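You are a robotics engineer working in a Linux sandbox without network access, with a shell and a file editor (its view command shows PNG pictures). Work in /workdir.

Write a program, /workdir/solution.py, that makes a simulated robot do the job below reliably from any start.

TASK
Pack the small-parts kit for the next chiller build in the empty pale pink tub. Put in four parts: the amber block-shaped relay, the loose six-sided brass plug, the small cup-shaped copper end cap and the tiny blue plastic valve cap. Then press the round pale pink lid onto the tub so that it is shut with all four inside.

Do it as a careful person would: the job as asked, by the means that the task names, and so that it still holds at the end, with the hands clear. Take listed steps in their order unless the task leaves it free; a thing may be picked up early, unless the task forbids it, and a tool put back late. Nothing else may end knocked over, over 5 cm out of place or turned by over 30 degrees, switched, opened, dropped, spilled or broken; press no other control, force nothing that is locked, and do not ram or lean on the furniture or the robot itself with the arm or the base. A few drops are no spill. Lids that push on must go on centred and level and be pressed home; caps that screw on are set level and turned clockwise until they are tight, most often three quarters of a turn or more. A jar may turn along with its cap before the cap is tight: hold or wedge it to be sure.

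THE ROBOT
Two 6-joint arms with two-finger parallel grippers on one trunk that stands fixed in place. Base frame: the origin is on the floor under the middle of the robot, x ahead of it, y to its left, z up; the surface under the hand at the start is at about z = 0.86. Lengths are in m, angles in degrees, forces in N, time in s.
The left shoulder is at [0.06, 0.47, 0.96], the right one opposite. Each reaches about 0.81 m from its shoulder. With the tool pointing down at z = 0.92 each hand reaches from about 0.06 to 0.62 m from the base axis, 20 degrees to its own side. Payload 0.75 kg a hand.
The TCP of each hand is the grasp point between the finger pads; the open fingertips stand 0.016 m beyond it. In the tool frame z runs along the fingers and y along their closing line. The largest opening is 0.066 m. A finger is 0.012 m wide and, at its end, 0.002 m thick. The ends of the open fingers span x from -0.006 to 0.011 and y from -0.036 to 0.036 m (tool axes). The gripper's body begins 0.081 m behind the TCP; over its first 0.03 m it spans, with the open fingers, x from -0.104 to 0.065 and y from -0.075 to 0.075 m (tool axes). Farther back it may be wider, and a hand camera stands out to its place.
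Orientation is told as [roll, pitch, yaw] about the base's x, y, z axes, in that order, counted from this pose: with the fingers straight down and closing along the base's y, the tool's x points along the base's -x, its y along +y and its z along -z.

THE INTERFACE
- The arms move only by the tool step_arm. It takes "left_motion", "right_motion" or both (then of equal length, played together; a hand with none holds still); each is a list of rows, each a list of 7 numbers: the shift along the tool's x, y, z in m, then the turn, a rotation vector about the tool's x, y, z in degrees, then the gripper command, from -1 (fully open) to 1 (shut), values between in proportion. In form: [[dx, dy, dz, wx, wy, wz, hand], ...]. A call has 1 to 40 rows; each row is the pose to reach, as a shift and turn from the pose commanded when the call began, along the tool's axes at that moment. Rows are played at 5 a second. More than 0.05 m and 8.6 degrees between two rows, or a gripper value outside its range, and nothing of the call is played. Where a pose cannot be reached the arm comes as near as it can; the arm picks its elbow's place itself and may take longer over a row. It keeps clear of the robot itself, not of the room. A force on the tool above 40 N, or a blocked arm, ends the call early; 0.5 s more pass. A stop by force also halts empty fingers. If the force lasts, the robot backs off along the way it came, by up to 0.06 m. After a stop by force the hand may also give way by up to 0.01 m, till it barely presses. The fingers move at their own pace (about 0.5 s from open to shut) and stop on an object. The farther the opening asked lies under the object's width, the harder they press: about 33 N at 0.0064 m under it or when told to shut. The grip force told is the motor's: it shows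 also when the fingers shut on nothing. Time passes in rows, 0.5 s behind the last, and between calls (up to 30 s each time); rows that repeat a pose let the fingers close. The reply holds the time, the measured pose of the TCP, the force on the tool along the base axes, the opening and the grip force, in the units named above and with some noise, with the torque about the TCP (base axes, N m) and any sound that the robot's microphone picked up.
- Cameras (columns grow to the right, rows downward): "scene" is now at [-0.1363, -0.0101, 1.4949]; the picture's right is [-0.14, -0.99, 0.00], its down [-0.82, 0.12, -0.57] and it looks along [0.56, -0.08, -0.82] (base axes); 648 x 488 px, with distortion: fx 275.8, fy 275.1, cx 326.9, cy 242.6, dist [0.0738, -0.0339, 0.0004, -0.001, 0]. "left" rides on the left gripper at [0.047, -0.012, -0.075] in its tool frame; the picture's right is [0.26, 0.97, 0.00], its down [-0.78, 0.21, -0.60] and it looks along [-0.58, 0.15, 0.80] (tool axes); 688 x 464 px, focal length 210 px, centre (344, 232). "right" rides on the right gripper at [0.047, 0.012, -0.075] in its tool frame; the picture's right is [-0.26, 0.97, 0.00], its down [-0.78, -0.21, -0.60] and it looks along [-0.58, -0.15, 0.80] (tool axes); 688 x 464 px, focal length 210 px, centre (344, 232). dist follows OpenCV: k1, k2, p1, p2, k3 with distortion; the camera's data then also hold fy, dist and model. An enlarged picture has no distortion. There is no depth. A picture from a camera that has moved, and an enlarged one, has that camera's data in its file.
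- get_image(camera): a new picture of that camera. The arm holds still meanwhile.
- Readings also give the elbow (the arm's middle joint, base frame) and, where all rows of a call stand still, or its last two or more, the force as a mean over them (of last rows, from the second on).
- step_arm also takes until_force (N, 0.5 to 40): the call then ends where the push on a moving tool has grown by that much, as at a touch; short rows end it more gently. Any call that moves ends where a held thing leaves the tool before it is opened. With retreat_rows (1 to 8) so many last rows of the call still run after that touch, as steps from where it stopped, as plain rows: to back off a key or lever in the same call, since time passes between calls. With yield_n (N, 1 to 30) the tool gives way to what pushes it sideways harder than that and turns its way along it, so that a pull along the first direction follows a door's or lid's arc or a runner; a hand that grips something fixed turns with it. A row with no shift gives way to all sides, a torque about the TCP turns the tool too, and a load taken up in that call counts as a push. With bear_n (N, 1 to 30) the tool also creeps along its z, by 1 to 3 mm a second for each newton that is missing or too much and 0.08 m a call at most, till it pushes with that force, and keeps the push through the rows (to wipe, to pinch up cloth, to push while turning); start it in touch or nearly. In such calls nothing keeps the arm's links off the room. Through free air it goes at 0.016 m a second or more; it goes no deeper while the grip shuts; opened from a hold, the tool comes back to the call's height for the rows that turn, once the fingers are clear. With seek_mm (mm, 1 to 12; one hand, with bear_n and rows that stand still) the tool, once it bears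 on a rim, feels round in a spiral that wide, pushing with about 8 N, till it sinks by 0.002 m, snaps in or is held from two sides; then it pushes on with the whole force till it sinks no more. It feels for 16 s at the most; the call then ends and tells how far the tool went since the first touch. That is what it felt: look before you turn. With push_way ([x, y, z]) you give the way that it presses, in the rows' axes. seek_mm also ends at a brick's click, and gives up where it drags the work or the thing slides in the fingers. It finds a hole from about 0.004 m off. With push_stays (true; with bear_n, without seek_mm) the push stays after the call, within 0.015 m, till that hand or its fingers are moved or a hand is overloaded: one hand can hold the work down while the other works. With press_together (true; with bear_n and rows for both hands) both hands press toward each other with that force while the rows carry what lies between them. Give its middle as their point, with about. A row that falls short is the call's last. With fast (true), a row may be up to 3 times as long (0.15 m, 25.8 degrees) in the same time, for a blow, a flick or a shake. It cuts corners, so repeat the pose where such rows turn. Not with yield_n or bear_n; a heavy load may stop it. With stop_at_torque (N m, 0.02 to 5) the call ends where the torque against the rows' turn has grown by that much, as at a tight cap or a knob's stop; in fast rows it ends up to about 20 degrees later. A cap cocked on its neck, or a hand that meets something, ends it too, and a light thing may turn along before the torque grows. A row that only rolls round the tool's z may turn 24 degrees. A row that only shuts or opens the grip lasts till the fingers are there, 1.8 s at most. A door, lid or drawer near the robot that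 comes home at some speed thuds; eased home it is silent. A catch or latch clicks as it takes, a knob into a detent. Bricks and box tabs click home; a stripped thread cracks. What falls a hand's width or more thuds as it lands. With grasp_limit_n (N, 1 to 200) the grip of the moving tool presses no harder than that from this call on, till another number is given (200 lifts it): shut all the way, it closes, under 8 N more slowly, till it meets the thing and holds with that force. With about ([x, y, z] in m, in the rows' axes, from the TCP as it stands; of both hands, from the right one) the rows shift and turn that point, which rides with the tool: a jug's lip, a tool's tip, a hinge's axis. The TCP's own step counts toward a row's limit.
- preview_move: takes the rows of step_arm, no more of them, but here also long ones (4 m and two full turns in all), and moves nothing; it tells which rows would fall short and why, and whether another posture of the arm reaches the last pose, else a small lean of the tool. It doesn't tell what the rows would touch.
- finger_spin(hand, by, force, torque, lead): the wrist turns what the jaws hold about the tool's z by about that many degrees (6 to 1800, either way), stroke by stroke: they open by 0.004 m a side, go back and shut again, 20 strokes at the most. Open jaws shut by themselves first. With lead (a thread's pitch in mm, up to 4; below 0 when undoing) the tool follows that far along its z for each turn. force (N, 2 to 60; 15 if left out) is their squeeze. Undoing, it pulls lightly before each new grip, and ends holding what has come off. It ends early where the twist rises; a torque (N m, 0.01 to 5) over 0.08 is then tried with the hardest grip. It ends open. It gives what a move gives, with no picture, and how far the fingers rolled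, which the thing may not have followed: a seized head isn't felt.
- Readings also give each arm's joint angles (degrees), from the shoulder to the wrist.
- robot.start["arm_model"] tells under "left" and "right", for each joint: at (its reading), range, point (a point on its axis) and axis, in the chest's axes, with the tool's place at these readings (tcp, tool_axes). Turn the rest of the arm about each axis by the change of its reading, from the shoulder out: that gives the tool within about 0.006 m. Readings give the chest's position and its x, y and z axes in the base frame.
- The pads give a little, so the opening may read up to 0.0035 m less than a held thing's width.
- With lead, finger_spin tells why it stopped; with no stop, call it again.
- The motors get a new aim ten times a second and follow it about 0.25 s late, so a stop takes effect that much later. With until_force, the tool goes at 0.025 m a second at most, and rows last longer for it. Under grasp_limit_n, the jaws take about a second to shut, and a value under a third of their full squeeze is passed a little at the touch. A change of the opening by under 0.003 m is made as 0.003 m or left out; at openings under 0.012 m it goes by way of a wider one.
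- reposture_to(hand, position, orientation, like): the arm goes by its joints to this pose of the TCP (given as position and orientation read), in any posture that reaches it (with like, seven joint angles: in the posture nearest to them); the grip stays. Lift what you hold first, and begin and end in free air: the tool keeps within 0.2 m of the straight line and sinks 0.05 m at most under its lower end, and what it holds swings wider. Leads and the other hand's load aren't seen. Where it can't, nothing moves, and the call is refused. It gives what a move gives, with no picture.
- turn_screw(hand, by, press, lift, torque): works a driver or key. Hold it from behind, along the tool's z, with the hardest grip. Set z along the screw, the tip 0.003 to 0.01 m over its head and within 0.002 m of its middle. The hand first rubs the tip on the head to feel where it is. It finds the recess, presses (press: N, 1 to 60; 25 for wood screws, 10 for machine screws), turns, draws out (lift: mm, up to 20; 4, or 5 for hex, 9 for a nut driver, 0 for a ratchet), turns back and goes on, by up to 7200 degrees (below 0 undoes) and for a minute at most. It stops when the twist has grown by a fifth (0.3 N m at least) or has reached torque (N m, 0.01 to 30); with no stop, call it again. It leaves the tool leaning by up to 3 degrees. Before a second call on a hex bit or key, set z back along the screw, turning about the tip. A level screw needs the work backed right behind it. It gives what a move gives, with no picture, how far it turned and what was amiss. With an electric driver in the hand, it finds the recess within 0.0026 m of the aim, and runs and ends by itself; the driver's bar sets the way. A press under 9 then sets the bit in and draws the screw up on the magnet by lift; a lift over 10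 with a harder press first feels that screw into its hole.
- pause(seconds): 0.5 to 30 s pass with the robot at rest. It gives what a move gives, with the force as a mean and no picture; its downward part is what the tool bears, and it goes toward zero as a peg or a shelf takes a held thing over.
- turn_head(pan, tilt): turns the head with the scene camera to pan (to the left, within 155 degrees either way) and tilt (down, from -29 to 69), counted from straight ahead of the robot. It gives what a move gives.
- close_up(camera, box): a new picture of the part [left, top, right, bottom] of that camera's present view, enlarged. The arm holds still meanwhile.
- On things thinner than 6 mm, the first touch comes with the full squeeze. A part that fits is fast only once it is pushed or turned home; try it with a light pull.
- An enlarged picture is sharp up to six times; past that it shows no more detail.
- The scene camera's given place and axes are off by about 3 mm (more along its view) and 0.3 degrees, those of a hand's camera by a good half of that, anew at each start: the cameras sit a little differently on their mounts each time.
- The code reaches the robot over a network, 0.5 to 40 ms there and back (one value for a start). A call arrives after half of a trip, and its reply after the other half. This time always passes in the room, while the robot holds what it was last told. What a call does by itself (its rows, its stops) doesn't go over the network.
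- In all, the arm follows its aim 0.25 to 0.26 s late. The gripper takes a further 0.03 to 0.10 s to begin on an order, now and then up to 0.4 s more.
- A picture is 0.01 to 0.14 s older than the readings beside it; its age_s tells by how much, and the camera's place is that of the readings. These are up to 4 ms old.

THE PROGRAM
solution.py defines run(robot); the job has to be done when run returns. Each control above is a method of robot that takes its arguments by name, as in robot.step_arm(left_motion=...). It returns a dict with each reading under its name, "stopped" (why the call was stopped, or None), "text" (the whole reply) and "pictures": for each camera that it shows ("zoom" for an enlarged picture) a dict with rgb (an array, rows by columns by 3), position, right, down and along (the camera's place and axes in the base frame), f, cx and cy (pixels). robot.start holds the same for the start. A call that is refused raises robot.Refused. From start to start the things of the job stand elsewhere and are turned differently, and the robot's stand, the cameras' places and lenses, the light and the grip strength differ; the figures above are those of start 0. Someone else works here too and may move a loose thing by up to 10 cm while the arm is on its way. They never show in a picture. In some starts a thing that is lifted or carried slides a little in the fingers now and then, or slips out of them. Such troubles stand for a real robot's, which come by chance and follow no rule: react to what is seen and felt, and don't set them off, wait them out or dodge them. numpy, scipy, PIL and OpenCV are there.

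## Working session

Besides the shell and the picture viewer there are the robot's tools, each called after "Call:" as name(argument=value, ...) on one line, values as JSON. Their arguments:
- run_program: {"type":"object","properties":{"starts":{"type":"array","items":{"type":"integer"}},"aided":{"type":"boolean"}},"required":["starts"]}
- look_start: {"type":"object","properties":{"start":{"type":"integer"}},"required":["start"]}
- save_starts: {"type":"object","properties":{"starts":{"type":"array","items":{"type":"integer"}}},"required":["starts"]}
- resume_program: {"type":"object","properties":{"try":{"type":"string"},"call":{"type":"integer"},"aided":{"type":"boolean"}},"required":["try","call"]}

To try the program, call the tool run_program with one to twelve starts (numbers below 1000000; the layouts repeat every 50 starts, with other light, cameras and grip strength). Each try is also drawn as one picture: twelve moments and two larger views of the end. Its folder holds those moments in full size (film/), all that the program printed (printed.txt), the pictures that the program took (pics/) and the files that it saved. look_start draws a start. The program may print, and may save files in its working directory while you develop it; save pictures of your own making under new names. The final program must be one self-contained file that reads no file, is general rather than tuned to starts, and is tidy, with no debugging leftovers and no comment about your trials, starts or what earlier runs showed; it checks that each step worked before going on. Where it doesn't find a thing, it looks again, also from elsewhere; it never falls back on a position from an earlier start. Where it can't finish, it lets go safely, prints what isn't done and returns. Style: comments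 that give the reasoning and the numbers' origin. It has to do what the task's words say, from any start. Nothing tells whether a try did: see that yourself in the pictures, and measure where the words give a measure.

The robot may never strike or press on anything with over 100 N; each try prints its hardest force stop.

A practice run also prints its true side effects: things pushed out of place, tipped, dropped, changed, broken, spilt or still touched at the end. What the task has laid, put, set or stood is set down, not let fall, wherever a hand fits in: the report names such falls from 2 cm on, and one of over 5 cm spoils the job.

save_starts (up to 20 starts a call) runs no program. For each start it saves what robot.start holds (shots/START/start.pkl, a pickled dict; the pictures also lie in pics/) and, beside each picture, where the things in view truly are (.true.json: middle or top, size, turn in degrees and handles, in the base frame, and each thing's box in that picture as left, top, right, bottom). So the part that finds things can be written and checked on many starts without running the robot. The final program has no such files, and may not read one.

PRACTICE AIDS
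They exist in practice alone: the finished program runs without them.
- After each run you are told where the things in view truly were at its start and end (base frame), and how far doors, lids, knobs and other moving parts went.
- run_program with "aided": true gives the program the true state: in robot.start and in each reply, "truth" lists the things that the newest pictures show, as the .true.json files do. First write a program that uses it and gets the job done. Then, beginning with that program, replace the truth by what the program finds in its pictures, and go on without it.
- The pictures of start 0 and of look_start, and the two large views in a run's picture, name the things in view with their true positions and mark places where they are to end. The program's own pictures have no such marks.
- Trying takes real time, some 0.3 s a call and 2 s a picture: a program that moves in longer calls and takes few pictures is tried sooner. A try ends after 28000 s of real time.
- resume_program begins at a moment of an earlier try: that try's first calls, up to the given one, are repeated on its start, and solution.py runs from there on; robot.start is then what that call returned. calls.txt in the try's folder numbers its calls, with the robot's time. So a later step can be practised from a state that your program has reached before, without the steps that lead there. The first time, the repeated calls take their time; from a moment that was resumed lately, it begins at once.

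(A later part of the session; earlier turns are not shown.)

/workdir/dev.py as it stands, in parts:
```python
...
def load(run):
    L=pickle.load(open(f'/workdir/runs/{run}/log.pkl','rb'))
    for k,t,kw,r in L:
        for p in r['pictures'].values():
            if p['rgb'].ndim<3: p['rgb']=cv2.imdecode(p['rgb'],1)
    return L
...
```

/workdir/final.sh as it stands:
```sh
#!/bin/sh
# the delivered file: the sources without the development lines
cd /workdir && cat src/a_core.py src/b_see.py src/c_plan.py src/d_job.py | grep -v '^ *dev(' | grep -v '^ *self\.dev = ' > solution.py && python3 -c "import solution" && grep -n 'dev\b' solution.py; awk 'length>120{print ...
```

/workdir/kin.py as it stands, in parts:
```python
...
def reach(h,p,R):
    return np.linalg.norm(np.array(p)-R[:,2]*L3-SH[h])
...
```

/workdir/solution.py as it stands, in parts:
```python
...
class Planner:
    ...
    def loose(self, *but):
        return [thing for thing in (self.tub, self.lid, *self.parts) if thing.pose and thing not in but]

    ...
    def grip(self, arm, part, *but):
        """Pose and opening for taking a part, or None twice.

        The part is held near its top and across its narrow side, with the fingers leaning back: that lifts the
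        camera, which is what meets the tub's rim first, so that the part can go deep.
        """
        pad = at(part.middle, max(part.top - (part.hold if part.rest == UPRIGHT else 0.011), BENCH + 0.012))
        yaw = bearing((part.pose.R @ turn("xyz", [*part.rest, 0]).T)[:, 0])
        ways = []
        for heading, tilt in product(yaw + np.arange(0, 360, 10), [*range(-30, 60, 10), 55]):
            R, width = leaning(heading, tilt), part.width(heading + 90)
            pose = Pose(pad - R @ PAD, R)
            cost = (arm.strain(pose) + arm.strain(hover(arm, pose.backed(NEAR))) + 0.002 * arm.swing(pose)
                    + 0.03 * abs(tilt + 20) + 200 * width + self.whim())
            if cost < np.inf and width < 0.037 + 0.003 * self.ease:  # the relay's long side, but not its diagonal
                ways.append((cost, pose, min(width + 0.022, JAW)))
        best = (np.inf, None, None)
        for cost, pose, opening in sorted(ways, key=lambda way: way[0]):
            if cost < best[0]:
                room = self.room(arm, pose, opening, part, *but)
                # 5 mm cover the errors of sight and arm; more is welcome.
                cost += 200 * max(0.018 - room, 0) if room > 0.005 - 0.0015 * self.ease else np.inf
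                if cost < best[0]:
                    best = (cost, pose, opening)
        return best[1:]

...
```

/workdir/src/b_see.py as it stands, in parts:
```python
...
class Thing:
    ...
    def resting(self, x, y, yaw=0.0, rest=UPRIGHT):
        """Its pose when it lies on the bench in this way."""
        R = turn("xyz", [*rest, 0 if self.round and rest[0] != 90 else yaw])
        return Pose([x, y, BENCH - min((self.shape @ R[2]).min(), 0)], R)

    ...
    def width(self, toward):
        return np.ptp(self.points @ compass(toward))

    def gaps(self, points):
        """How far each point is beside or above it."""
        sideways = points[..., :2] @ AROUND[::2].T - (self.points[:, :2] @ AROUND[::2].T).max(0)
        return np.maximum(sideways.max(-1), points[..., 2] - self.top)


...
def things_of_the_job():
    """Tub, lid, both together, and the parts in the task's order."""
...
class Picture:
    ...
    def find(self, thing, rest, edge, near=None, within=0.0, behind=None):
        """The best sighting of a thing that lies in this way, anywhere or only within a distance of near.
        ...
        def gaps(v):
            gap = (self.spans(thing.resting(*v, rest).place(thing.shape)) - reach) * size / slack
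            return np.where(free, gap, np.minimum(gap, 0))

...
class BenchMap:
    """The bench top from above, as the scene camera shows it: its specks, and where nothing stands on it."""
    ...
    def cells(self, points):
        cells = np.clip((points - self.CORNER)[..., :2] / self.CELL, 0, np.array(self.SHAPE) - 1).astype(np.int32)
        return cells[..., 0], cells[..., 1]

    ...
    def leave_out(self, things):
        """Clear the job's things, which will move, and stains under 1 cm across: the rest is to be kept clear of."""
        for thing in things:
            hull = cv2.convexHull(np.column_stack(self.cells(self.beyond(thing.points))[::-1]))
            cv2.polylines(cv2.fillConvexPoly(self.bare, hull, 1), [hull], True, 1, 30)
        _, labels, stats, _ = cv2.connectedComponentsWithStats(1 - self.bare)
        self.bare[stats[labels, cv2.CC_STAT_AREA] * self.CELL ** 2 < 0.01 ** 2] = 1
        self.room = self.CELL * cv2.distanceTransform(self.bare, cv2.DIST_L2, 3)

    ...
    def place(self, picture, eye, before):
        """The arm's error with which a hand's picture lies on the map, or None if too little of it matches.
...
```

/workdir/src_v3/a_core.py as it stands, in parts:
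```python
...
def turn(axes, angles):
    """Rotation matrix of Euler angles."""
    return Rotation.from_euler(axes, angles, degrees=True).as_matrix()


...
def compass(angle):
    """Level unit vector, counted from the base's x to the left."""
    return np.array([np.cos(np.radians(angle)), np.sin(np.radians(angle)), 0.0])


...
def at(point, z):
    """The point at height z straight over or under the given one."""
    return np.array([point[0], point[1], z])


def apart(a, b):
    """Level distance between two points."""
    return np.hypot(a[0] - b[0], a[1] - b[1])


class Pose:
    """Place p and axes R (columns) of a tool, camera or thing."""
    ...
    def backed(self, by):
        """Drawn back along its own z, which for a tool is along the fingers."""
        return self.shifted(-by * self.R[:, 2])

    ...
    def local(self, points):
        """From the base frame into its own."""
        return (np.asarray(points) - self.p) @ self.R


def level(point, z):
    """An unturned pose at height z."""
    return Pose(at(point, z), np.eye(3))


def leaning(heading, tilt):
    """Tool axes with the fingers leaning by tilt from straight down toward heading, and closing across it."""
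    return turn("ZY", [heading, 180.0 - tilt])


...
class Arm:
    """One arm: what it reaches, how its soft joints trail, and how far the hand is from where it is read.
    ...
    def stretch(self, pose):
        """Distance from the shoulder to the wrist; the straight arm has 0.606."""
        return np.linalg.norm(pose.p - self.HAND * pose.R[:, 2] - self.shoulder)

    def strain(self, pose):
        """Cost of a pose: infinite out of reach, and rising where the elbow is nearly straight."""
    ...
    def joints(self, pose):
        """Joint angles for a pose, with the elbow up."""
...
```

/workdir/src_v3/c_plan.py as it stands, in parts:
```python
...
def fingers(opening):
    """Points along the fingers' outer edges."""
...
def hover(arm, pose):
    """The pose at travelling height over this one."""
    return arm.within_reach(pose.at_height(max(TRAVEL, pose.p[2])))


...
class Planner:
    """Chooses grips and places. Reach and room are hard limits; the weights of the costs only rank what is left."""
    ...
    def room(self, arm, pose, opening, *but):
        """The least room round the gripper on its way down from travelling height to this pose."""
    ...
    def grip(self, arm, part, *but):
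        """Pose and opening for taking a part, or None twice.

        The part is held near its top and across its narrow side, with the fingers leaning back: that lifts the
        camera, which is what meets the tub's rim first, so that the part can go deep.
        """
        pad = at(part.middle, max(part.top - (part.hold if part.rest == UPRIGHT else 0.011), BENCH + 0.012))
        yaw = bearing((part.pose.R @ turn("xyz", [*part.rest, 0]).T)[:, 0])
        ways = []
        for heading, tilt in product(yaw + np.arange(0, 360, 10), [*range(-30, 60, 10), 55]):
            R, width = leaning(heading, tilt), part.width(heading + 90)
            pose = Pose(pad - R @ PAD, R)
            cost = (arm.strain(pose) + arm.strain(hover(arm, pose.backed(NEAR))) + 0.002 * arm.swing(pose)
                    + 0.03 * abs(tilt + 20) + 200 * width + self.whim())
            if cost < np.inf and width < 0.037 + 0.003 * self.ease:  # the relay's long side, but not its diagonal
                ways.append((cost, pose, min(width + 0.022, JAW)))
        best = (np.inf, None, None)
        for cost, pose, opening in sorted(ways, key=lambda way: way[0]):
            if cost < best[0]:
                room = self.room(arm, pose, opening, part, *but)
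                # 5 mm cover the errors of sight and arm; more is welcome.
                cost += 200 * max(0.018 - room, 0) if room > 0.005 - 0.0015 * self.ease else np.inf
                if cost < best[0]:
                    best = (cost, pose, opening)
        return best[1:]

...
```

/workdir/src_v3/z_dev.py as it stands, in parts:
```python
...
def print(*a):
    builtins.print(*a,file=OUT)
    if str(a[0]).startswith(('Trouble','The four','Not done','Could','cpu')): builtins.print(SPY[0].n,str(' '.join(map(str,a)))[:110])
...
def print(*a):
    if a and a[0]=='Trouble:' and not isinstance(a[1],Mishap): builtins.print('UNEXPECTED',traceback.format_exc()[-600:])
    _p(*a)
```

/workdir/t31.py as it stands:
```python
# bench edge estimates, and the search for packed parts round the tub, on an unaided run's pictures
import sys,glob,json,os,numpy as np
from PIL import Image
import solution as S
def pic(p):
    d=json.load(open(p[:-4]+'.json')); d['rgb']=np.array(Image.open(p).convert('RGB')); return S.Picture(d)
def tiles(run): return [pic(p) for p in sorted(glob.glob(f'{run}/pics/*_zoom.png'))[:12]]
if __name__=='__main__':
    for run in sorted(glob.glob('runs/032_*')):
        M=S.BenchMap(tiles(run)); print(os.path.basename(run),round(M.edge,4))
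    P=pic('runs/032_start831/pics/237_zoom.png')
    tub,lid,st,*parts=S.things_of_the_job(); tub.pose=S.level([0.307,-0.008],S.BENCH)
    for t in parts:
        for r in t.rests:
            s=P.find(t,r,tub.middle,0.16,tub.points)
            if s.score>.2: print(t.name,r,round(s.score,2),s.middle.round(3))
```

View /workdir/v/mm.png

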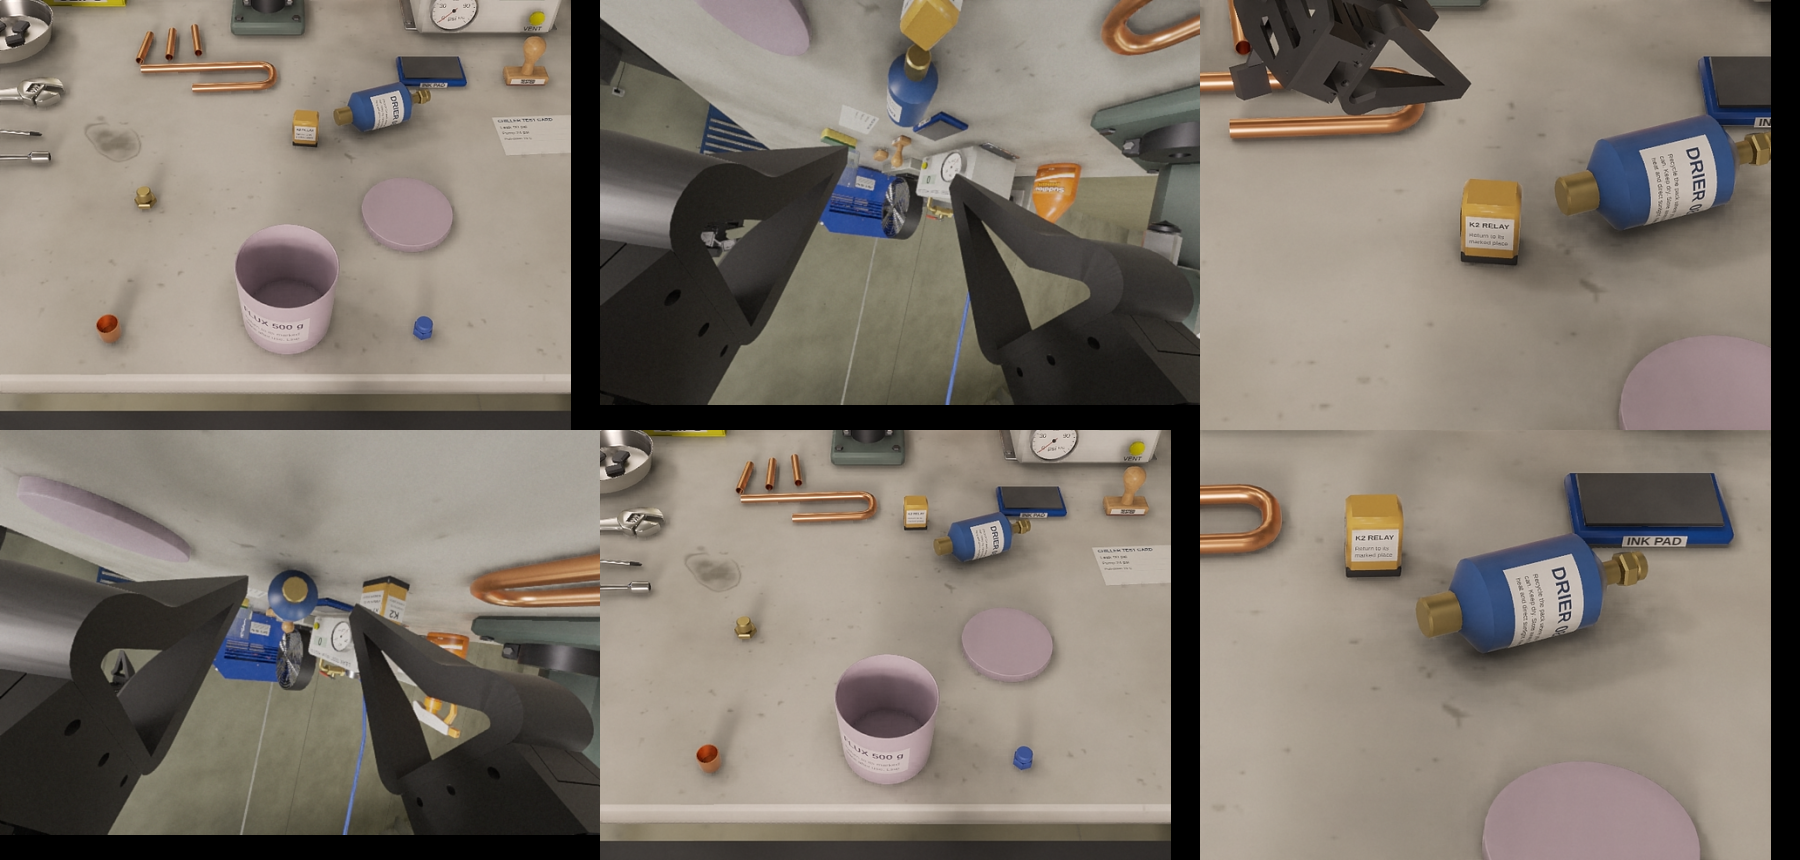

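```bash
cd /workdir && cat > t33.py <<'E'
# which limit rules out the grips on the far relay in 920, and the best room with further kinds of grip
from t31 import *
from itertools import product
def setup(run):
    T=tiles(run); M=S.BenchMap(T)
    tub,lid,st,*parts=S.things_of_the_job()
    for t in (tub,lid,*parts):
        b=max((P.find(t,S.UPRIGHT,M.edge) for P in T),key=lambda s:s.score)
        if b.score>t.sure: t.pose=b.pose
    M.leave_out([t for t in (tub,lid,*parts) if t.pose])
    arms=S.Arm('left'),S.Arm('right')
    for a in arms: a.read=S.Pose([0.3,0.5*a.sign,1.08],S.leaning(-30*a.sign,0))
    P=S.Planner(arms,tub,lid,parts); P.bench=M
    return P
if __name__=='__main__':
    P=setup('runs/036_start920'); r=P.parts[0]; P.tub.pose=S.level([.273,0],S.BENCH)
    r.pose=r.resting(.656,-.043,-88)
    # the drier as it truly is: body and nose as cylinders
    ax=S.compass(-160+270); ax=np.array([-.024,.067,0]);ax/=np.linalg.norm(ax); c=np.array([.595,-.127,.888])
    def drier(q):
        s=(q-c)@ax; rad=np.linalg.norm(q-c-s[...,None]*ax,axis=-1)
        R=np.interp(s,[-.08,-.05,-.035,.035,.05,.074],[.011,.011,.028,.028,.011,.011])
        return np.hypot(np.maximum(rad-R,0),np.maximum(s-.074,0))+np.minimum(rad-R,0)*(s<.074)
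    for hold,short,rolls in ((.010,0,[0]),(.006,0,[0]),(.006,.006,[0]),(.006,.006,[0,15,-15,30,-30])):
        out=[]
        for a,h,t,ro in product(P.arms,range(-60,90,5),range(30,66,5),rolls):
            R=S.leaning(h,t)@S.turn('z',ro); pad=S.at(r.middle,r.top-hold)-short*S.compass(h)
            pose=S.Pose(pad-R@S.PAD,R)
            if a.strain(pose)<np.inf:
                op=min(r.width(h+90)+.016,.066)
                cloud=pose.place(np.vstack([S.fingers(op),S.BODY]))
                out.append((round(1000*P.room(a,pose,op,r),1),round(1000*drier(cloud).min(),1),a.side,h,t,ro,round(1000*r.width(h+90))))
        print(hold,short,rolls,len(out)); print('  by map ',[tuple(map(lambda v:v if isinstance(v,str) else float(v),o)) for o in sorted(out,reverse=True)[:2]])
        print('  by true',[tuple(map(lambda v:v if isinstance(v,str) else float(v),o)) for o in sorted(out,key=lambda o:-o[1])[:2]])
E
python3 t33.py
```

```text
0.01 0 [0] 21
  by map  [(0.0, -18.7, 'right', 15.0, 65.0, 0.0, 39.0), (0.0, -21.2, 'right', 15.0, 60.0, 0.0, 39.0)]
  by true [(0.0, -18.7, 'right', 15.0, 65.0, 0.0, 39.0), (0.0, -21.2, 'right', 15.0, 60.0, 0.0, 39.0)]
0.006 0 [0] 24
  by map  [(0.0, -18.4, 'right', 25.0, 50.0, 0.0, 41.0), (0.0, -18.8, 'right', 45.0, 50.0, 0.0, 41.0)]
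  by true [(0.0, -18.4, 'right', 25.0, 50.0, 0.0, 41.0), (0.0, -18.8, 'right', 30.0, 50.0, 0.0, 41.0)]
0.006 0.006 [0] 30
  by map  [(0.0, -7.2, 'right', 10.0, 60.0, 0.0, 37.0), (0.0, -10.7, 'right', 15.0, 55.0, 0.0, 39.0)]
  by true [(0.0, -7.2, 'right', 10.0, 60.0, 0.0, 37.0), (0.0, -10.7, 'right', 15.0, 55.0, 0.0, 39.0)]
0.006 0.006 [0, 15, -15, 30, -30] 150
  by map  [(0.0, -5.6, 'right', 20.0, 50.0, 15.0, 40.0), (0.0, -7.2, 'right', 10.0, 60.0, 0.0, 37.0)]
  by true [(0.0, -5.6, 'right', 20.0, 50.0, 15.0, 40.0), (0.0, -7.2, 'right', 10.0, 60.0, 0.0, 37.0)]
```

```bash
cd /workdir && cat > t34.py <<'E'
from t33 import *
P=setup('runs/036_start920'); r=P.parts[0]; P.tub.pose=S.level([.273,0],S.BENCH)
r.pose=r.resting(.656,-.043,-88)
ax=np.array([-.024,.067,0]);ax/=np.linalg.norm(ax); c=np.array([.595,-.127,.888])
def drier(q):
    s=(q-c)@ax; rad=np.linalg.norm(q-c-s[...,None]*ax,axis=-1)
    R=np.interp(s,[-.08,-.05,-.035,.035,.05,.074],[.011,.011,.028,.028,.011,.011])
    return np.hypot(np.maximum(rad-R,0),np.maximum(s-.074,0))+np.minimum(rad-R,0)*(s<.074)
for lim in (.592,.603):
    out=[]
    for a,h,t,ro in product(P.arms,range(-60,90,5),range(30,91,5),range(-180,180,15)):
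        R=S.leaning(h,t)@S.turn('z',ro); pose=S.Pose(S.at(r.middle,r.top-.006)-.004*S.compass(h)-R@S.PAD,R)
        if a.stretch(pose)<lim and abs(R[2,1])<.6:
            cloud=pose.place(np.vstack([S.fingers(.058),S.BODY]))
            out.append((round(1000*float(min(drier(cloud).min(),cloud[:,2].min()-S.BENCH)),1),a.side,h,t,ro))
    print(lim,sorted(out,reverse=True)[:4])
# share of moves of the relay (8 to 10 cm, onto free bench) that leave no grip, over many layouts
rng=np.random.default_rng(0); tot=bad=far=0
for run in sorted(glob.glob('runs/036_*')+glob.glob('runs/033_*')):
    P=setup(run); r=P.parts[0]
    if not r.pose: continue
    p0=r.pose.p; P.ease=3; P.tub.pose=None; n=b=f=0
    for k in range(16):
        q=p0+rng.uniform(.05,.1)*S.compass(k*22.5); r.pose=r.resting(q[0],q[1],rng.uniform(0,180))
        if P.gaps(S.at(q,S.BENCH),r)<.03: continue
        n+=1
        if not any(P.grip(a,r)[0] for a in P.arms):
            b+=1; f+=min(S.apart(q,a.shoulder) for a in P.arms)>.76
    tot+=n;bad+=b;far+=f
print('moves',tot,'no grip',bad,'of them past 0.76 m',far)
E
timeout 560 python3 t34.py
```

```text
0.592 [(15.4, 'right', 20, 45, 165), (15.3, 'right', 20, 45, 150), (14.9, 'right', 10, 50, 150), (12.8, 'right', 10, 50, 165)]
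0.603 [(18.4, 'right', 25, 40, 165), (17.4, 'right', 15, 45, 165), (17.3, 'right', 30, 40, -180), (16.8, 'right', 25, 40, -180)]
moves 279 no grip 9 of them past 0.76 m 3
```

```bash
cd /workdir && cat > t35.py <<'E'
from t33 import *
P=setup('runs/036_start920'); r=P.parts[0]; P.tub.pose=S.level([.273,0],S.BENCH)
r.pose=r.resting(.656,-.043,-88); a=P.arms[1]
for hold in (.010,.006):
  out=[]
  for h,t in product(range(160,260,5),range(-60,-30,5)):
    R=S.leaning(h,t); pose=S.Pose(S.at(r.middle,r.top-hold)-R@S.PAD,R)
    if a.stretch(pose)<.592:
        op=min(r.width(h+90)+.022,.066); q=a.joints(pose)
        hv=S.hover(a,pose.backed(S.NEAR))
        out.append((round(1000*float(P.room(a,pose,op,r)),1),h,t,round(1000*float(r.width(h+90))),q[3:].round().tolist(),bool(a.strain(pose)<9),a.joints(hv)[3:].round().tolist(),bool(a.strain(hv)<9)))
  print(hold)
  for o in sorted(out,reverse=True)[:12]: print(o)
E
python3 t35.py; python3 - <<'E'
import pickle,glob
s=pickle.load(open(sorted(glob.glob('/workdir/shots/*/start.pkl'))[0],'rb'))
print([(j['range']) for j in s['arm_model']['right']['joints']] if 'joints' in s['arm_model']['right'] else s['arm_model']['right'].keys())
E
```

```text
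0.01
(0.0, 245, -55, 39, [46.0, 44.0, 119.0], False, [41.0, 53.0, 126.0], True)
(0.0, 245, -60, 39, [58.0, 39.0, 107.0], False, [50.0, 48.0, 118.0], True)
(0.0, 240, -55, 40, [45.0, 37.0, 122.0], False, [38.0, 47.0, 131.0], True)
(0.0, 240, -60, 40, [58.0, 33.0, 109.0], False, [48.0, 41.0, 122.0], True)
(0.0, 235, -50, 40, [31.0, 39.0, 138.0], False, [26.0, 50.0, 145.0], True)
(0.0, 235, -55, 40, [42.0, 31.0, 127.0], True, [34.0, 41.0, 137.0], True)
(0.0, 235, -60, 40, [58.0, 26.0, 112.0], True, [44.0, 34.0, 127.0], True)
(0.0, 230, -50, 41, [26.0, 34.0, 146.0], False, [21.0, 46.0, 152.0], True)
(0.0, 230, -55, 41, [37.0, 26.0, 135.0], True, [28.0, 36.0, 145.0], True)
(0.0, 230, -60, 41, [54.0, 20.0, 117.0], True, [39.0, 29.0, 135.0], True)
(0.0, 225, -45, 41, [13.0, 41.0, 162.0], False, [11.0, 51.0, 164.0], True)
(0.0, 225, -50, 41, [18.0, 31.0, 156.0], True, [14.0, 42.0, 161.0], True)
0.006
(0.0, 245, -55, 39, [46.0, 44.0, 119.0], False, [41.0, 53.0, 126.0], True)
(0.0, 245, -60, 39, [57.0, 40.0, 108.0], False, [50.0, 48.0, 118.0], True)
(0.0, 240, -55, 40, [45.0, 38.0, 123.0], False, [38.0, 47.0, 131.0], True)
(0.0, 240, -60, 40, [58.0, 33.0, 110.0], False, [48.0, 41.0, 122.0], True)
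(0.0, 235, -50, 40, [31.0, 39.0, 139.0], False, [26.0, 50.0, 145.0], True)
(0.0, 235, -55, 40, [42.0, 32.0, 128.0], True, [34.0, 41.0, 137.0], True)
(0.0, 235, -60, 40, [57.0, 27.0, 113.0], True, [44.0, 34.0, 127.0], True)
(0.0, 230, -50, 41, [25.0, 35.0, 147.0], True, [21.0, 46.0, 152.0], True)
(0.0, 230, -55, 41, [36.0, 26.0, 136.0], True, [28.0, 36.0, 145.0], True)
(0.0, 230, -60, 41, [53.0, 21.0, 119.0], True, [39.0, 29.0, 135.0], True)
(0.0, 225, -45, 41, [13.0, 42.0, 162.0], False, [11.0, 51.0, 164.0], True)
(0.0, 225, -50, 41, [18.0, 31.0, 157.0], True, [14.0, 42.0, 161.0], True)
dict_keys(['at', 'range', 'point', 'axis', 'slides', 'tcp', 'tool_axes'])
```

```bash
cd /workdir && cat > t36.py <<'E'
from t33 import *
import cv2
P=setup('runs/036_start920'); r=P.parts[0]; P.tub.pose=S.level([.273,0],S.BENCH)
r.pose=r.resting(.656,-.043,-88); a=P.arms[1]; M=P.bench
ax=np.array([-.024,.067,0]);ax/=np.linalg.norm(ax); c=np.array([.595,-.127,.888])
def drier(q):
    s=(q-c)@ax; rad=np.linalg.norm(q-c-s[...,None]*ax,axis=-1)
    R=np.interp(s,[-.08,-.05,-.035,.035,.05,.074],[.011,.011,.028,.028,.011,.011])
    return np.hypot(np.maximum(rad-R,0),np.maximum(s-.074,0))+np.minimum(rad-R,0)*(s<.074)
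for h,t in product(range(185,215,5),(-55,-50,-45)):
    R=S.leaning(h,t); pose=S.Pose(S.at(r.middle,r.top-.008)-R@S.PAD,R)
    if a.stretch(pose)<.6:
        op=min(r.width(h+90)+.022,.066); cl=pose.place(np.vstack([S.fingers(op),S.BODY])); low=cl[cl[:,2]<S.RIM+.015]
        g=P.gaps(low,r)
        print(h,t,round(a.stretch(pose),3),a.joints(pose)[3:].round(),'true',round(1000*drier(cl).min(),1),'map',round(1000*g.min(),1),'blocked',(g<.001).sum(),pose.local(low[g<.001]).mean(0).round(3) if (g<.001).any() else '',low[g<.001].mean(0).round(3) if (g<.001).any() else '')
im=cv2.cvtColor((M.bare*200).astype(np.uint8),cv2.COLOR_GRAY2BGR)
pose=S.Pose(S.at(r.middle,r.top-.008)-S.leaning(195,-50)@S.PAD,S.leaning(195,-50)); cl=pose.place(np.vstack([S.fingers(.06),S.BODY])); low=cl[cl[:,2]<S.RIM+.015]
for q,g in zip(low,P.gaps(low,r)):
    i,j=M.cells(q); cv2.circle(im,(int(j),int(i)),2,(0,0,255) if g<.001 else (0,160,0),-1)
cv2.imwrite('v/mm.png',im[::-1,::-1][:500,500:1200])
E
python3 t36.py
```

```text
185 -55 0.593 [ -46.   46. -119.] true -7.7 map 0.0 blocked 26 [-0.018  0.055 -0.064] [ 0.589 -0.104  0.92 ]
190 -55 0.584 [ -45.   39. -121.] true -5.8 map 0.0 blocked 24 [-0.02   0.052 -0.063] [ 0.593 -0.107  0.919]
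190 -50 0.595 [ -35.   46. -132.] true -0.7 map 0.0 blocked 15 [-0.022  0.054 -0.063] [ 0.595 -0.109  0.923]
195 -55 0.577 [ -43.   33. -126.] true -3.1 map 0.0 blocked 23 [-0.022  0.045 -0.067] [ 0.593 -0.106  0.919]
195 -50 0.588 [ -32.   40. -137.] true 1.7 map 0.0 blocked 12 [-0.028  0.042 -0.066] [ 0.592 -0.104  0.921]
200 -55 0.571 [ -38.   27. -133.] true 0.2 map 0.0 blocked 26 [-0.025  0.035 -0.073] [ 0.589 -0.105  0.92 ]
200 -50 0.582 [ -27.   35. -144.] true 4.9 map 0.0 blocked 12 [-0.034  0.025 -0.078] [ 0.579 -0.098  0.924]
200 -45 0.595 [ -19.   46. -152.] true 9.9 map 0.0 blocked 8 [-0.04   0.02  -0.085] [ 0.571 -0.095  0.932]
205 -55 0.566 [ -30.   23. -144.] true -1.5 map 0.0 blocked 35 [-0.028  0.026 -0.078] [ 0.586 -0.104  0.92 ]
205 -50 0.578 [ -20.   32. -154.] true 3.7 map 0.0 blocked 18 [-0.037  0.015 -0.085] [ 0.573 -0.098  0.926]
205 -45 0.592 [ -14.   42. -160.] true 9.5 map 0.0 blocked 15 [-0.042  0.015 -0.085] [ 0.573 -0.099  0.93 ]
210 -55 0.563 [ -18.   20. -159.] true -4.3 map 0.0 blocked 37 [-0.034  0.014 -0.084] [ 0.578 -0.104  0.919]
210 -50 0.576 [ -11.   29. -165.] true 1.0 map 0.0 blocked 23 [-0.039  0.01  -0.085] [ 0.575 -0.102  0.924]
210 -45 0.59 [  -8.   40. -169.] true 6.8 map 0.0 blocked 18 [-0.045  0.01  -0.085] [ 0.573 -0.102  0.928]
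```

View /workdir/v/mm.png

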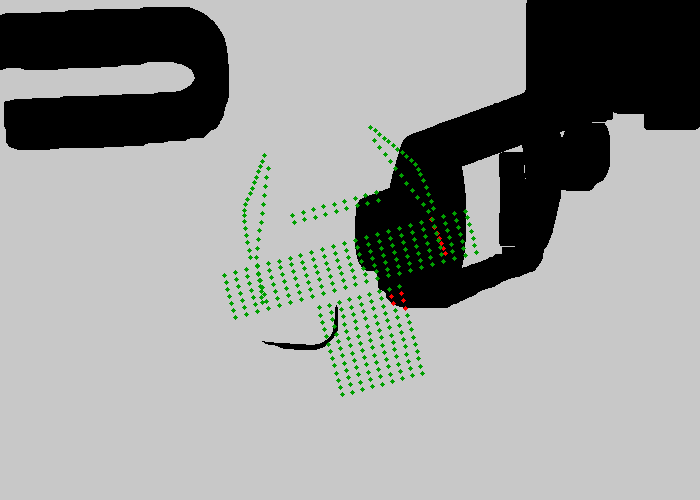

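```bash
cd /workdir && python3 - <<'E'
def sub(path, a, b):
    s=open(path).read(); assert s.count(a)==1,(path,a,s.count(a)); open(path,'w').write(s.replace(a,b))
B='src/b_see.py'
sub(B,'''        _, labels, stats, _ = cv2.connectedComponentsWithStats(1 - self.bare)
        self.bare[stats[labels, cv2.CC_STAT_AREA] * self.CELL ** 2 < 0.01 ** 2] = 1
''','''        self.bare = cv2.morphologyEx(self.bare, cv2.MORPH_CLOSE, np.ones((7, 7)))  # slivers left of their shadows
        _, labels, stats, _ = cv2.connectedComponentsWithStats(1 - self.bare)
        self.bare[stats[labels, cv2.CC_STAT_AREA] * self.CELL ** 2 < 0.01 ** 2] = 1
        # A pale patch that is cut off from the rest is no bench but a label on something.
        _, labels, stats, _ = cv2.connectedComponentsWithStats(self.bare)
        self.bare[labels != 1 + stats[1:, cv2.CC_STAT_AREA].argmax()] = 0
''')
E
sh final.sh; cat > t37.py <<'E'
# grips with the old and the new map, and with further leans
from t33 import *
import types,pickle
def load(src):
    m=types.ModuleType('m'); exec(src,m.__dict__); return m
import t33,t31
new=open('solution.py').read()
V={'old':load(open('final_033.py.txt').read()),'new':load(new),'lean':load(new.replace('range(-30, 60, 10)','range(-50, 60, 10)'))}
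res={k:[] for k in V}; base={k:[] for k in V}; maps=[]
for run in sorted(glob.glob('runs/036_*')+glob.glob('runs/033_*')+glob.glob('runs/032_*'))[int(sys.argv[1])::2]:
    P0=setup(run); r0=P0.parts[0]
    if not r0.pose: continue
    T=tiles(run)
    for name,m in V.items():
        M=m.BenchMap(T); M.leave_out(P0.loose()); P=m.Planner(P0.arms,P0.tub,P0.lid,P0.parts); P.bench=M
        if name=='new': maps.append(M.bare[::-4,::-4]*200)
        r=r0; keep=r.pose; p0=keep.p; tp=P.tub.pose; P.tub.pose=None
        base[name].append(next((e for e in range(4) if (setattr(P,'ease',e) or any(P.grip(a,r)[0] for a in P.arms))),9))
        rng=np.random.default_rng(int(run[-3:])); P.ease=3
        for k in range(-4,5):
            q=p0+rng.uniform(.05,.1)*S.compass(k*22.5); r.pose=r.resting(q[0],q[1],rng.uniform(0,180))
            if P0.gaps(S.at(q,S.BENCH),r)>.03: res[name].append(any(P.grip(a,r)[0] for a in P.arms))
        r.pose=keep; P.tub.pose=tp
for k in V: print(k,'outward moves',len(res[k]),'no grip',len(res[k])-sum(res[k]),'ease needed at start',base[k])
import cv2; cv2.imwrite(f'v/maps{sys.argv[1]}.png',np.vstack([np.hstack(maps[i:i+4]) for i in (0,4)]))
E
timeout 570 python3 t37.py 0 > v/o0.txt & timeout 570 python3 t37.py 1 > v/o1.txt; wait; cat v/o0.txt v/o1.txt
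```

```text
 1581 10616 83480 solution.py
old outward moves 103 no grip 9 ease needed at start [0, 0, 0, 0, 0, 0, 0, 0, 0, 0, 0, 0, 0, 0, 0]
new outward moves 103 no grip 9 ease needed at start [0, 0, 0, 0, 0, 0, 0, 0, 0, 0, 0, 0, 0, 0, 0]
lean outward moves 103 no grip 9 ease needed at start [0, 0, 0, 0, 0, 0, 0, 0, 0, 0, 0, 0, 0, 0, 0]
old outward moves 112 no grip 12 ease needed at start [0, 0, 0, 0, 0, 0, 0, 0, 0, 0, 0, 0, 0, 0, 0, 0]
new outward moves 112 no grip 12 ease needed at start [0, 0, 0, 0, 0, 0, 0, 0, 0, 0, 0, 0, 0, 0, 0, 0]
lean outward moves 112 no grip 12 ease needed at start [0, 0, 0, 0, 0, 0, 0, 0, 0, 0, 0, 0, 0, 0, 0, 0]
```

View /workdir/v/maps0.png

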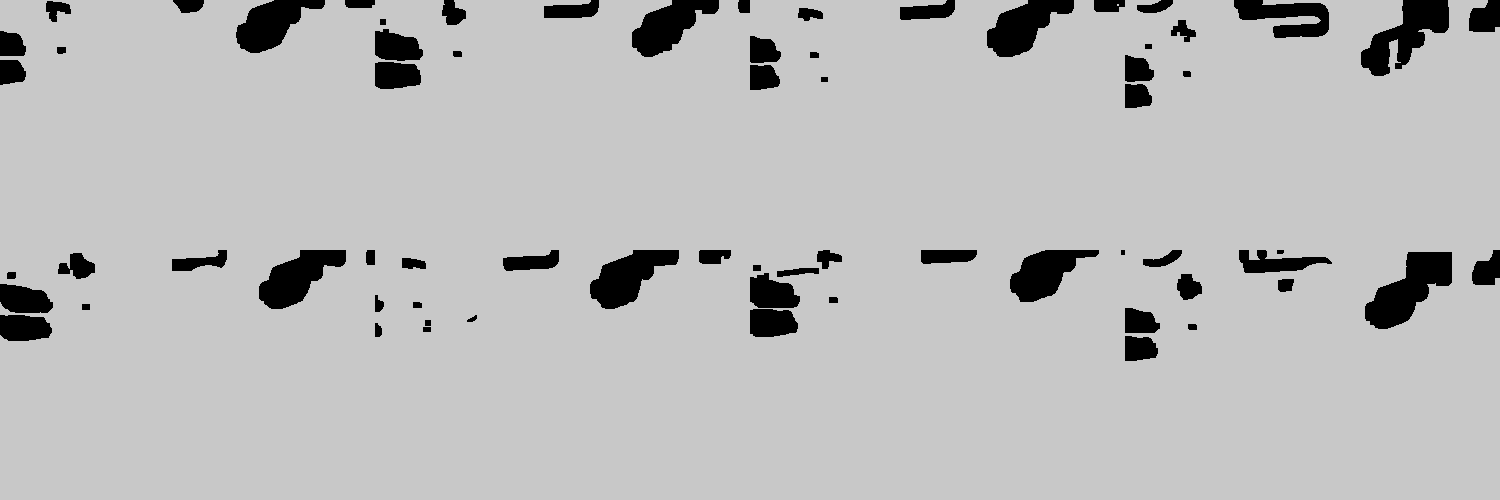

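```bash
cd /workdir && cat > t38.py <<'E'
from t33 import *
import cv2
ims=[]
for run in sorted(glob.glob('runs/036_*')+glob.glob('runs/033_*')+glob.glob('runs/032_*'))[int(sys.argv[1])::2]:
    P=setup(run); r=P.parts[0]
    if not r.pose: continue
    p0=r.pose.p; P.tub.pose=None; P.ease=3; rng=np.random.default_rng(int(run[-3:])); M=P.bench
    im=cv2.cvtColor(M.bare*200,cv2.COLOR_GRAY2BGR); bad=0
    for k in range(-4,5):
        q=p0+rng.uniform(.05,.1)*S.compass(k*22.5); r.pose=r.resting(q[0],q[1],rng.uniform(0,180))
        if P.gaps(S.at(q,S.BENCH),r)>.03:
            ok=any(P.grip(a,r)[0] for a in P.arms); i,j=M.cells(q); cv2.circle(im,(int(j),int(i)),16,(0,150,0) if ok else (0,0,255),-1)
            if not ok: bad+=1; print(run[-3:],q[:2].round(3),round(min(S.apart(q,a.shoulder) for a in P.arms),3))
    if bad: ims.append(im[::-4,::-4][:130])
while len(ims)%4: ims.append(ims[0]*0)
cv2.imwrite(f'v/maps{sys.argv[1]}.png',np.vstack([np.hstack(ims[i:i+4]) for i in range(0,len(ims),4)]))
E
timeout 570 python3 t38.py 0 > v/o0.txt & timeout 570 python3 t38.py 1 > v/o1.txt; wait; cat v/o0.txt v/o1.txt; python3 -c "
import cv2,numpy as np
cv2.imwrite('/workdir/v/mm.png',np.vstack([cv2.imread(f'/workdir/v/maps{k}.png') for k in (0,1)]))"
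```

```text
801 [ 0.722 -0.072] 0.773
801 [ 0.651 -0.015] 0.746
805 [ 0.701 -0.112] 0.734
813 [ 0.716 -0.089] 0.758
813 [0.65  0.003] 0.752
900 [ 0.718 -0.171] 0.723
900 [ 0.739 -0.144] 0.754
907 [ 0.659 -0.001] 0.761
933 [ 0.652 -0.105] 0.695
825 [ 0.665 -0.001] 0.766
831 [ 0.678 -0.137] 0.702
831 [ 0.704 -0.137] 0.726
831 [ 0.722 -0.117] 0.75
831 [ 0.658 -0.01 ] 0.754
831 [ 0.678 -0.137] 0.702
831 [ 0.704 -0.137] 0.726
831 [ 0.722 -0.117] 0.75
831 [ 0.658 -0.01 ] 0.754
918 [ 0.663 -0.008] 0.76
918 [0.673 0.031] 0.754
920 [ 0.653 -0.025] 0.741
```

View /workdir/v/mm.png

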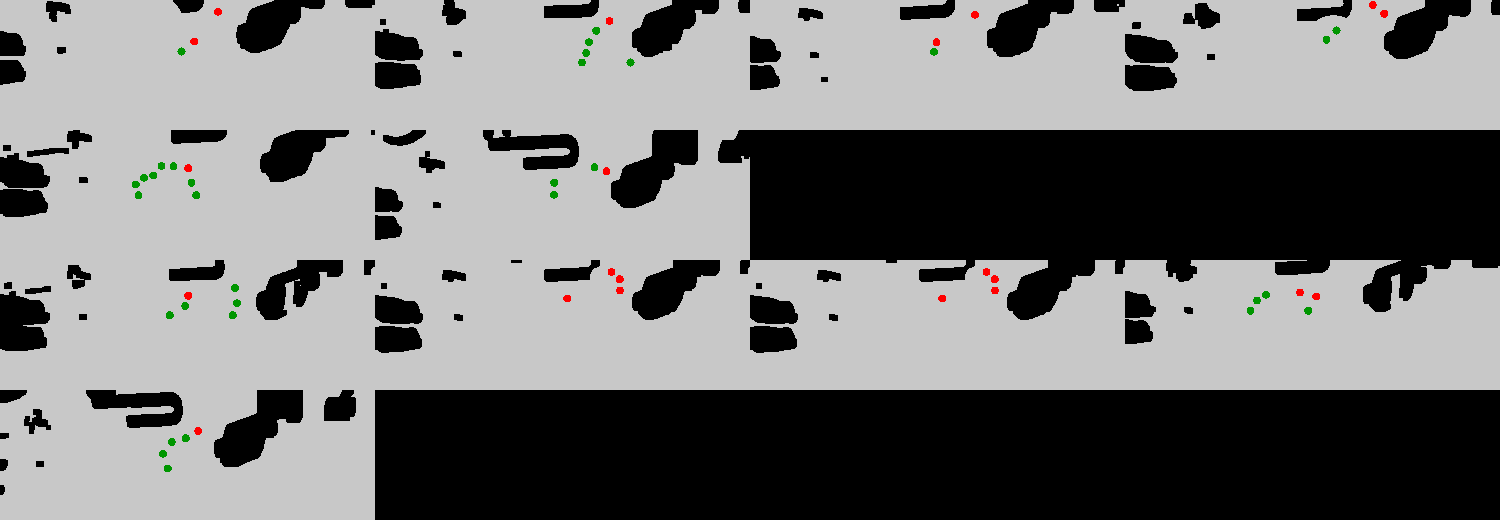

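```bash
cd /workdir && python3 - <<'E'
def sub(path, a, b):
    s=open(path).read(); assert s.count(a)==1,(path,a,s.count(a)); open(path,'w').write(s.replace(a,b))
C='src/c_plan.py'
sub(C,'''        ways = []
        for heading, tilt in product(yaw + np.arange(0, 360, 10), [*range(-30, 60, 10), 55]):
''','''        # A hand flatter than 55 degrees has its camera within 2 cm of the bench: only for what is else out of reach.
        ways, tilts = [], [*range(-30, 60, 10), 55, *(60, 65)[:self.ease]]
        for heading, tilt in product(yaw + np.arange(0, 360, 10), tilts):
''')
E
sh final.sh; timeout 570 python3 t38.py 0 > v/o0.txt & timeout 570 python3 t38.py 1 > v/o1.txt; wait; cat v/o0.txt v/o1.txt; cat src/z_dev.py | head -60; cat lg.sh
```

```text
 1582 10644 83635 solution.py
801 [ 0.722 -0.072] 0.773
805 [ 0.701 -0.112] 0.734
813 [ 0.716 -0.089] 0.758
813 [0.65  0.003] 0.752
900 [ 0.718 -0.171] 0.723
900 [ 0.739 -0.144] 0.754
907 [ 0.659 -0.001] 0.761
933 [ 0.652 -0.105] 0.695
825 [ 0.665 -0.001] 0.766
831 [ 0.678 -0.137] 0.702
831 [ 0.704 -0.137] 0.726
831 [ 0.722 -0.117] 0.75
831 [ 0.658 -0.01 ] 0.754
831 [ 0.678 -0.137] 0.702
831 [ 0.704 -0.137] 0.726
831 [ 0.722 -0.117] 0.75
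831 [ 0.658 -0.01 ] 0.754
918 [ 0.663 -0.008] 0.76
918 [0.673 0.031] 0.754
920 [ 0.653 -0.025] 0.741

# ---- development harness
import pickle,time
import builtins,io
OUT=io.StringIO()
def print(*a):
    builtins.print(*a,file=OUT)
    if str(a[0]).startswith(('Trouble','The four','Not done','Could','cpu')): builtins.print(SPY[0].n,str(' '.join(map(str,a)))[:110])
np.set_printoptions(precision=1,suppress=True,linewidth=200)
LOG=[]; TAG=['']; SPY=[]
TN={'shut tub':'flux tub','tub':'flux tub','lid':'flux tub lid','relay':'amber relay','brass plug':'brass plug','copper end cap':'copper end cap','blue valve cap':'blue service cap'}
def tilt_of(pose): return -np.degrees(np.arcsin(pose.R[2,0]))
def _tl(p):
    h=bearing(p.R[:,1])-90; return '%s h%.0f t%.0f'%(p.p*1000,(h+180)%360-180,tilt_of(p))
def _tr(th):
    t=SPY[0].truth.get(TN.get(th.name)); return '' if not t else ' | true %s tilt %s yaw %s'%(np.array(t['centre'])*1000,t['tilt'],t['yaw'])
def dev(k,*a):
    o=a
    if k=='weak' and a[1].score<.55 and a[0].pose is None and a[0].sure>.55: return
    if k=='sight':
        d=getattr(a[2],'dev',None); a[2].dev=None; o=(a[0].side,'FAILED' if a[1] is None else a[1],'' if d is None else '%d/%d'%(d[2],d[1]))
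    elif k in('seen','weak','inside'):
        s=a[1]; o=(a[0].name,'%.2f'%s.score)+(() if s.pose is None else ((s.pose.place(a[0].shape).min(0)+s.pose.place(a[0].shape).max(0))*500,'' if a[0].round else 'yaw %.0f'%bearing(s.pose.R[:,0]),'' if s.rest==(0,0) else s.rest))+(_tr(a[0]),)
    elif k=='missing': o=[t.name for t in a[0]]
    elif k=='arrived': o=(a[0].side,_tl(a[1]),'miss',(a[0].pose.p-a[1].p)*1000)
    elif k=='move_tub': o=(a[0].side,_tl(a[1]),'to',a[2]*1000,'%.3f'%a[3])
    elif k=='set_down': o=(a[0].side,_tl(a[1]))
    elif k=='shut': o=(a[0].side,a[1].name,'width',a[0].width)
    elif k=='way_in': o=(a[0].dev[:3],np.array(a[0].dev[3:])*1000)
    elif k=='released': o=(a[1].name,)
    print('%3d %5.0fs %-8s'%(SPY[0].n,SPY[0].clock,k),*o)
class Spy:
    def __init__(s,r): s.r=r; s.start=r.start; s.Refused=r.Refused; s.n=0; s.clock=0; LOG.append(('start','',{},r.start)); s.truth={}; s.upd(r.start); SPY.append(s)
    def upd(s,o):
        s.clock=o.get('clock',s.clock)
        for t in o.get('truth',[]) or []:
            if 'centre' in t: s.truth[t['name']]=t
    def __getattr__(s,k):
        f=getattr(s.r,k)
        def g(**kw):
            o=f(**kw); s.n+=1; s.upd(o)
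            c=dict(o); c['pictures']={n:{**p,'rgb':cv2.imencode('.jpg',p['rgb'],[1,97,cv2.IMWRITE_JPEG_SAMPLING_FACTOR,cv2.IMWRITE_JPEG_SAMPLING_FACTOR_444])[1]} for n,p in o['pictures'].items()}
            LOG.append((k,TAG[0],kw,c))
            if o['stopped']: print('   [call %d %s stopped: %s]'%(s.n,k,o['stopped']))
            if o.get('heard'): print('   [call %d heard %s]'%(s.n,o['heard']))
            return o
        return g
_run=run
def run(robot):
    try: _run(Spy(robot))
    finally: pickle.dump(LOG,open('log.pkl','wb')); print('cpu %.0f'%time.process_time()); open('dev.txt','w').write(OUT.getvalue())
import sys,traceback
_p=print
def print(*a):
    if a and a[0]=='Trouble:' and not isinstance(a[1],Mishap): builtins.print('UNEXPECTED',traceback.format_exc()[-600:])
    _p(*a)
#!/bin/sh
# lg.sh RUN first last : dev log between two calls, without the sight lines
awk -v a=$2 -v b=$3 '{ if ($1 ~ /^[0-9]+$/) n=$1; if (n>=a && n<=b) print }' /workdir/runs/$1/dev.txt | grep -v " sight  *[lr][a-z]* \[" | cut -c1-170 | sed 's/np.float64//; s/; the commanded pose.*//'
```

```bash
cd /workdir && python3 - <<'E'
import numpy as np, solution as S
a=S.Arm('right')
for d in (.745,.755,.765):
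    for t in (55,60,65):
        R=S.leaning(38,t); p=S.Pose(S.at(a.shoulder+d*S.compass(38),.893)-R@S.PAD,R); q=a.joints(p)
        print(d,t,'stretch %.3f shoulder %.1f wrist %.1f'%(a.stretch(p),q[1],q[4]))
E
```

```text
0.745 55 stretch 0.577 shoulder 66.9 wrist 22.6
0.745 60 stretch 0.566 shoulder 65.2 wrist 12.9
0.745 65 stretch 0.556 shoulder 64.4 wrist 3.9
0.755 55 stretch 0.587 shoulder 70.4 wrist 26.0
0.755 60 stretch 0.576 shoulder 68.1 wrist 15.7
0.755 65 stretch 0.566 shoulder 67.0 wrist 6.4
0.765 55 stretch 0.597 shoulder 75.0 wrist 30.5
0.765 60 stretch 0.586 shoulder 71.4 wrist 19.0
0.765 65 stretch 0.576 shoulder 69.8 wrist 9.2
```

```bash
cd /workdir && python3 - <<'E'
def sub(path, a, b):
    s=open(path).read(); assert s.count(a)==1,(path,a,s.count(a)); open(path,'w').write(s.replace(a,b))
sub('src/c_plan.py','''        # A hand flatter than 55 degrees has its camera within 2 cm of the bench: only for what is else out of reach.
        ways, tilts = [], [*range(-30, 60, 10), 55, *(60, 65)[:self.ease]]
        for heading, tilt in product(yaw + np.arange(0, 360, 10), tilts):
''','''        ways = []
        for heading, tilt in product(yaw + np.arange(0, 360, 10), [*range(-30, 60, 10), 55]):
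''')
E
sh final.sh; diff final_033.py.txt solution.py; grep -n -i -E 'truth|open\(|pickle|imwrite|\.json|trial|earlier|start [0-9]|debug|TODO' solution.py; python3 -m pyflakes solution.py 2>&1 | head; grep -n 'print(' solution.py
```

```text
 1581 10616 83480 solution.py
586a587
>         self.bare = cv2.morphologyEx(self.bare, cv2.MORPH_CLOSE, np.ones((7, 7)))  # slivers left of their shadows
588a590,592
>         # A pale patch that is cut off from the rest is no bench but a label on something.
>         _, labels, stats, _ = cv2.connectedComponentsWithStats(self.bare)
>         self.bare[labels != 1 + stats[1:, cv2.CC_STAT_AREA].argmax()] = 0
python3.13: No module named pyflakes
1556:            print("Could not clear the hands:", fault)
1558:        print("Not done:", "; ".join(left + ["the lid is not known to be shut"]))
1569:                    print("The four parts are in the tub and its lid is shut.")
1572:                print("Trouble:", fault)
```

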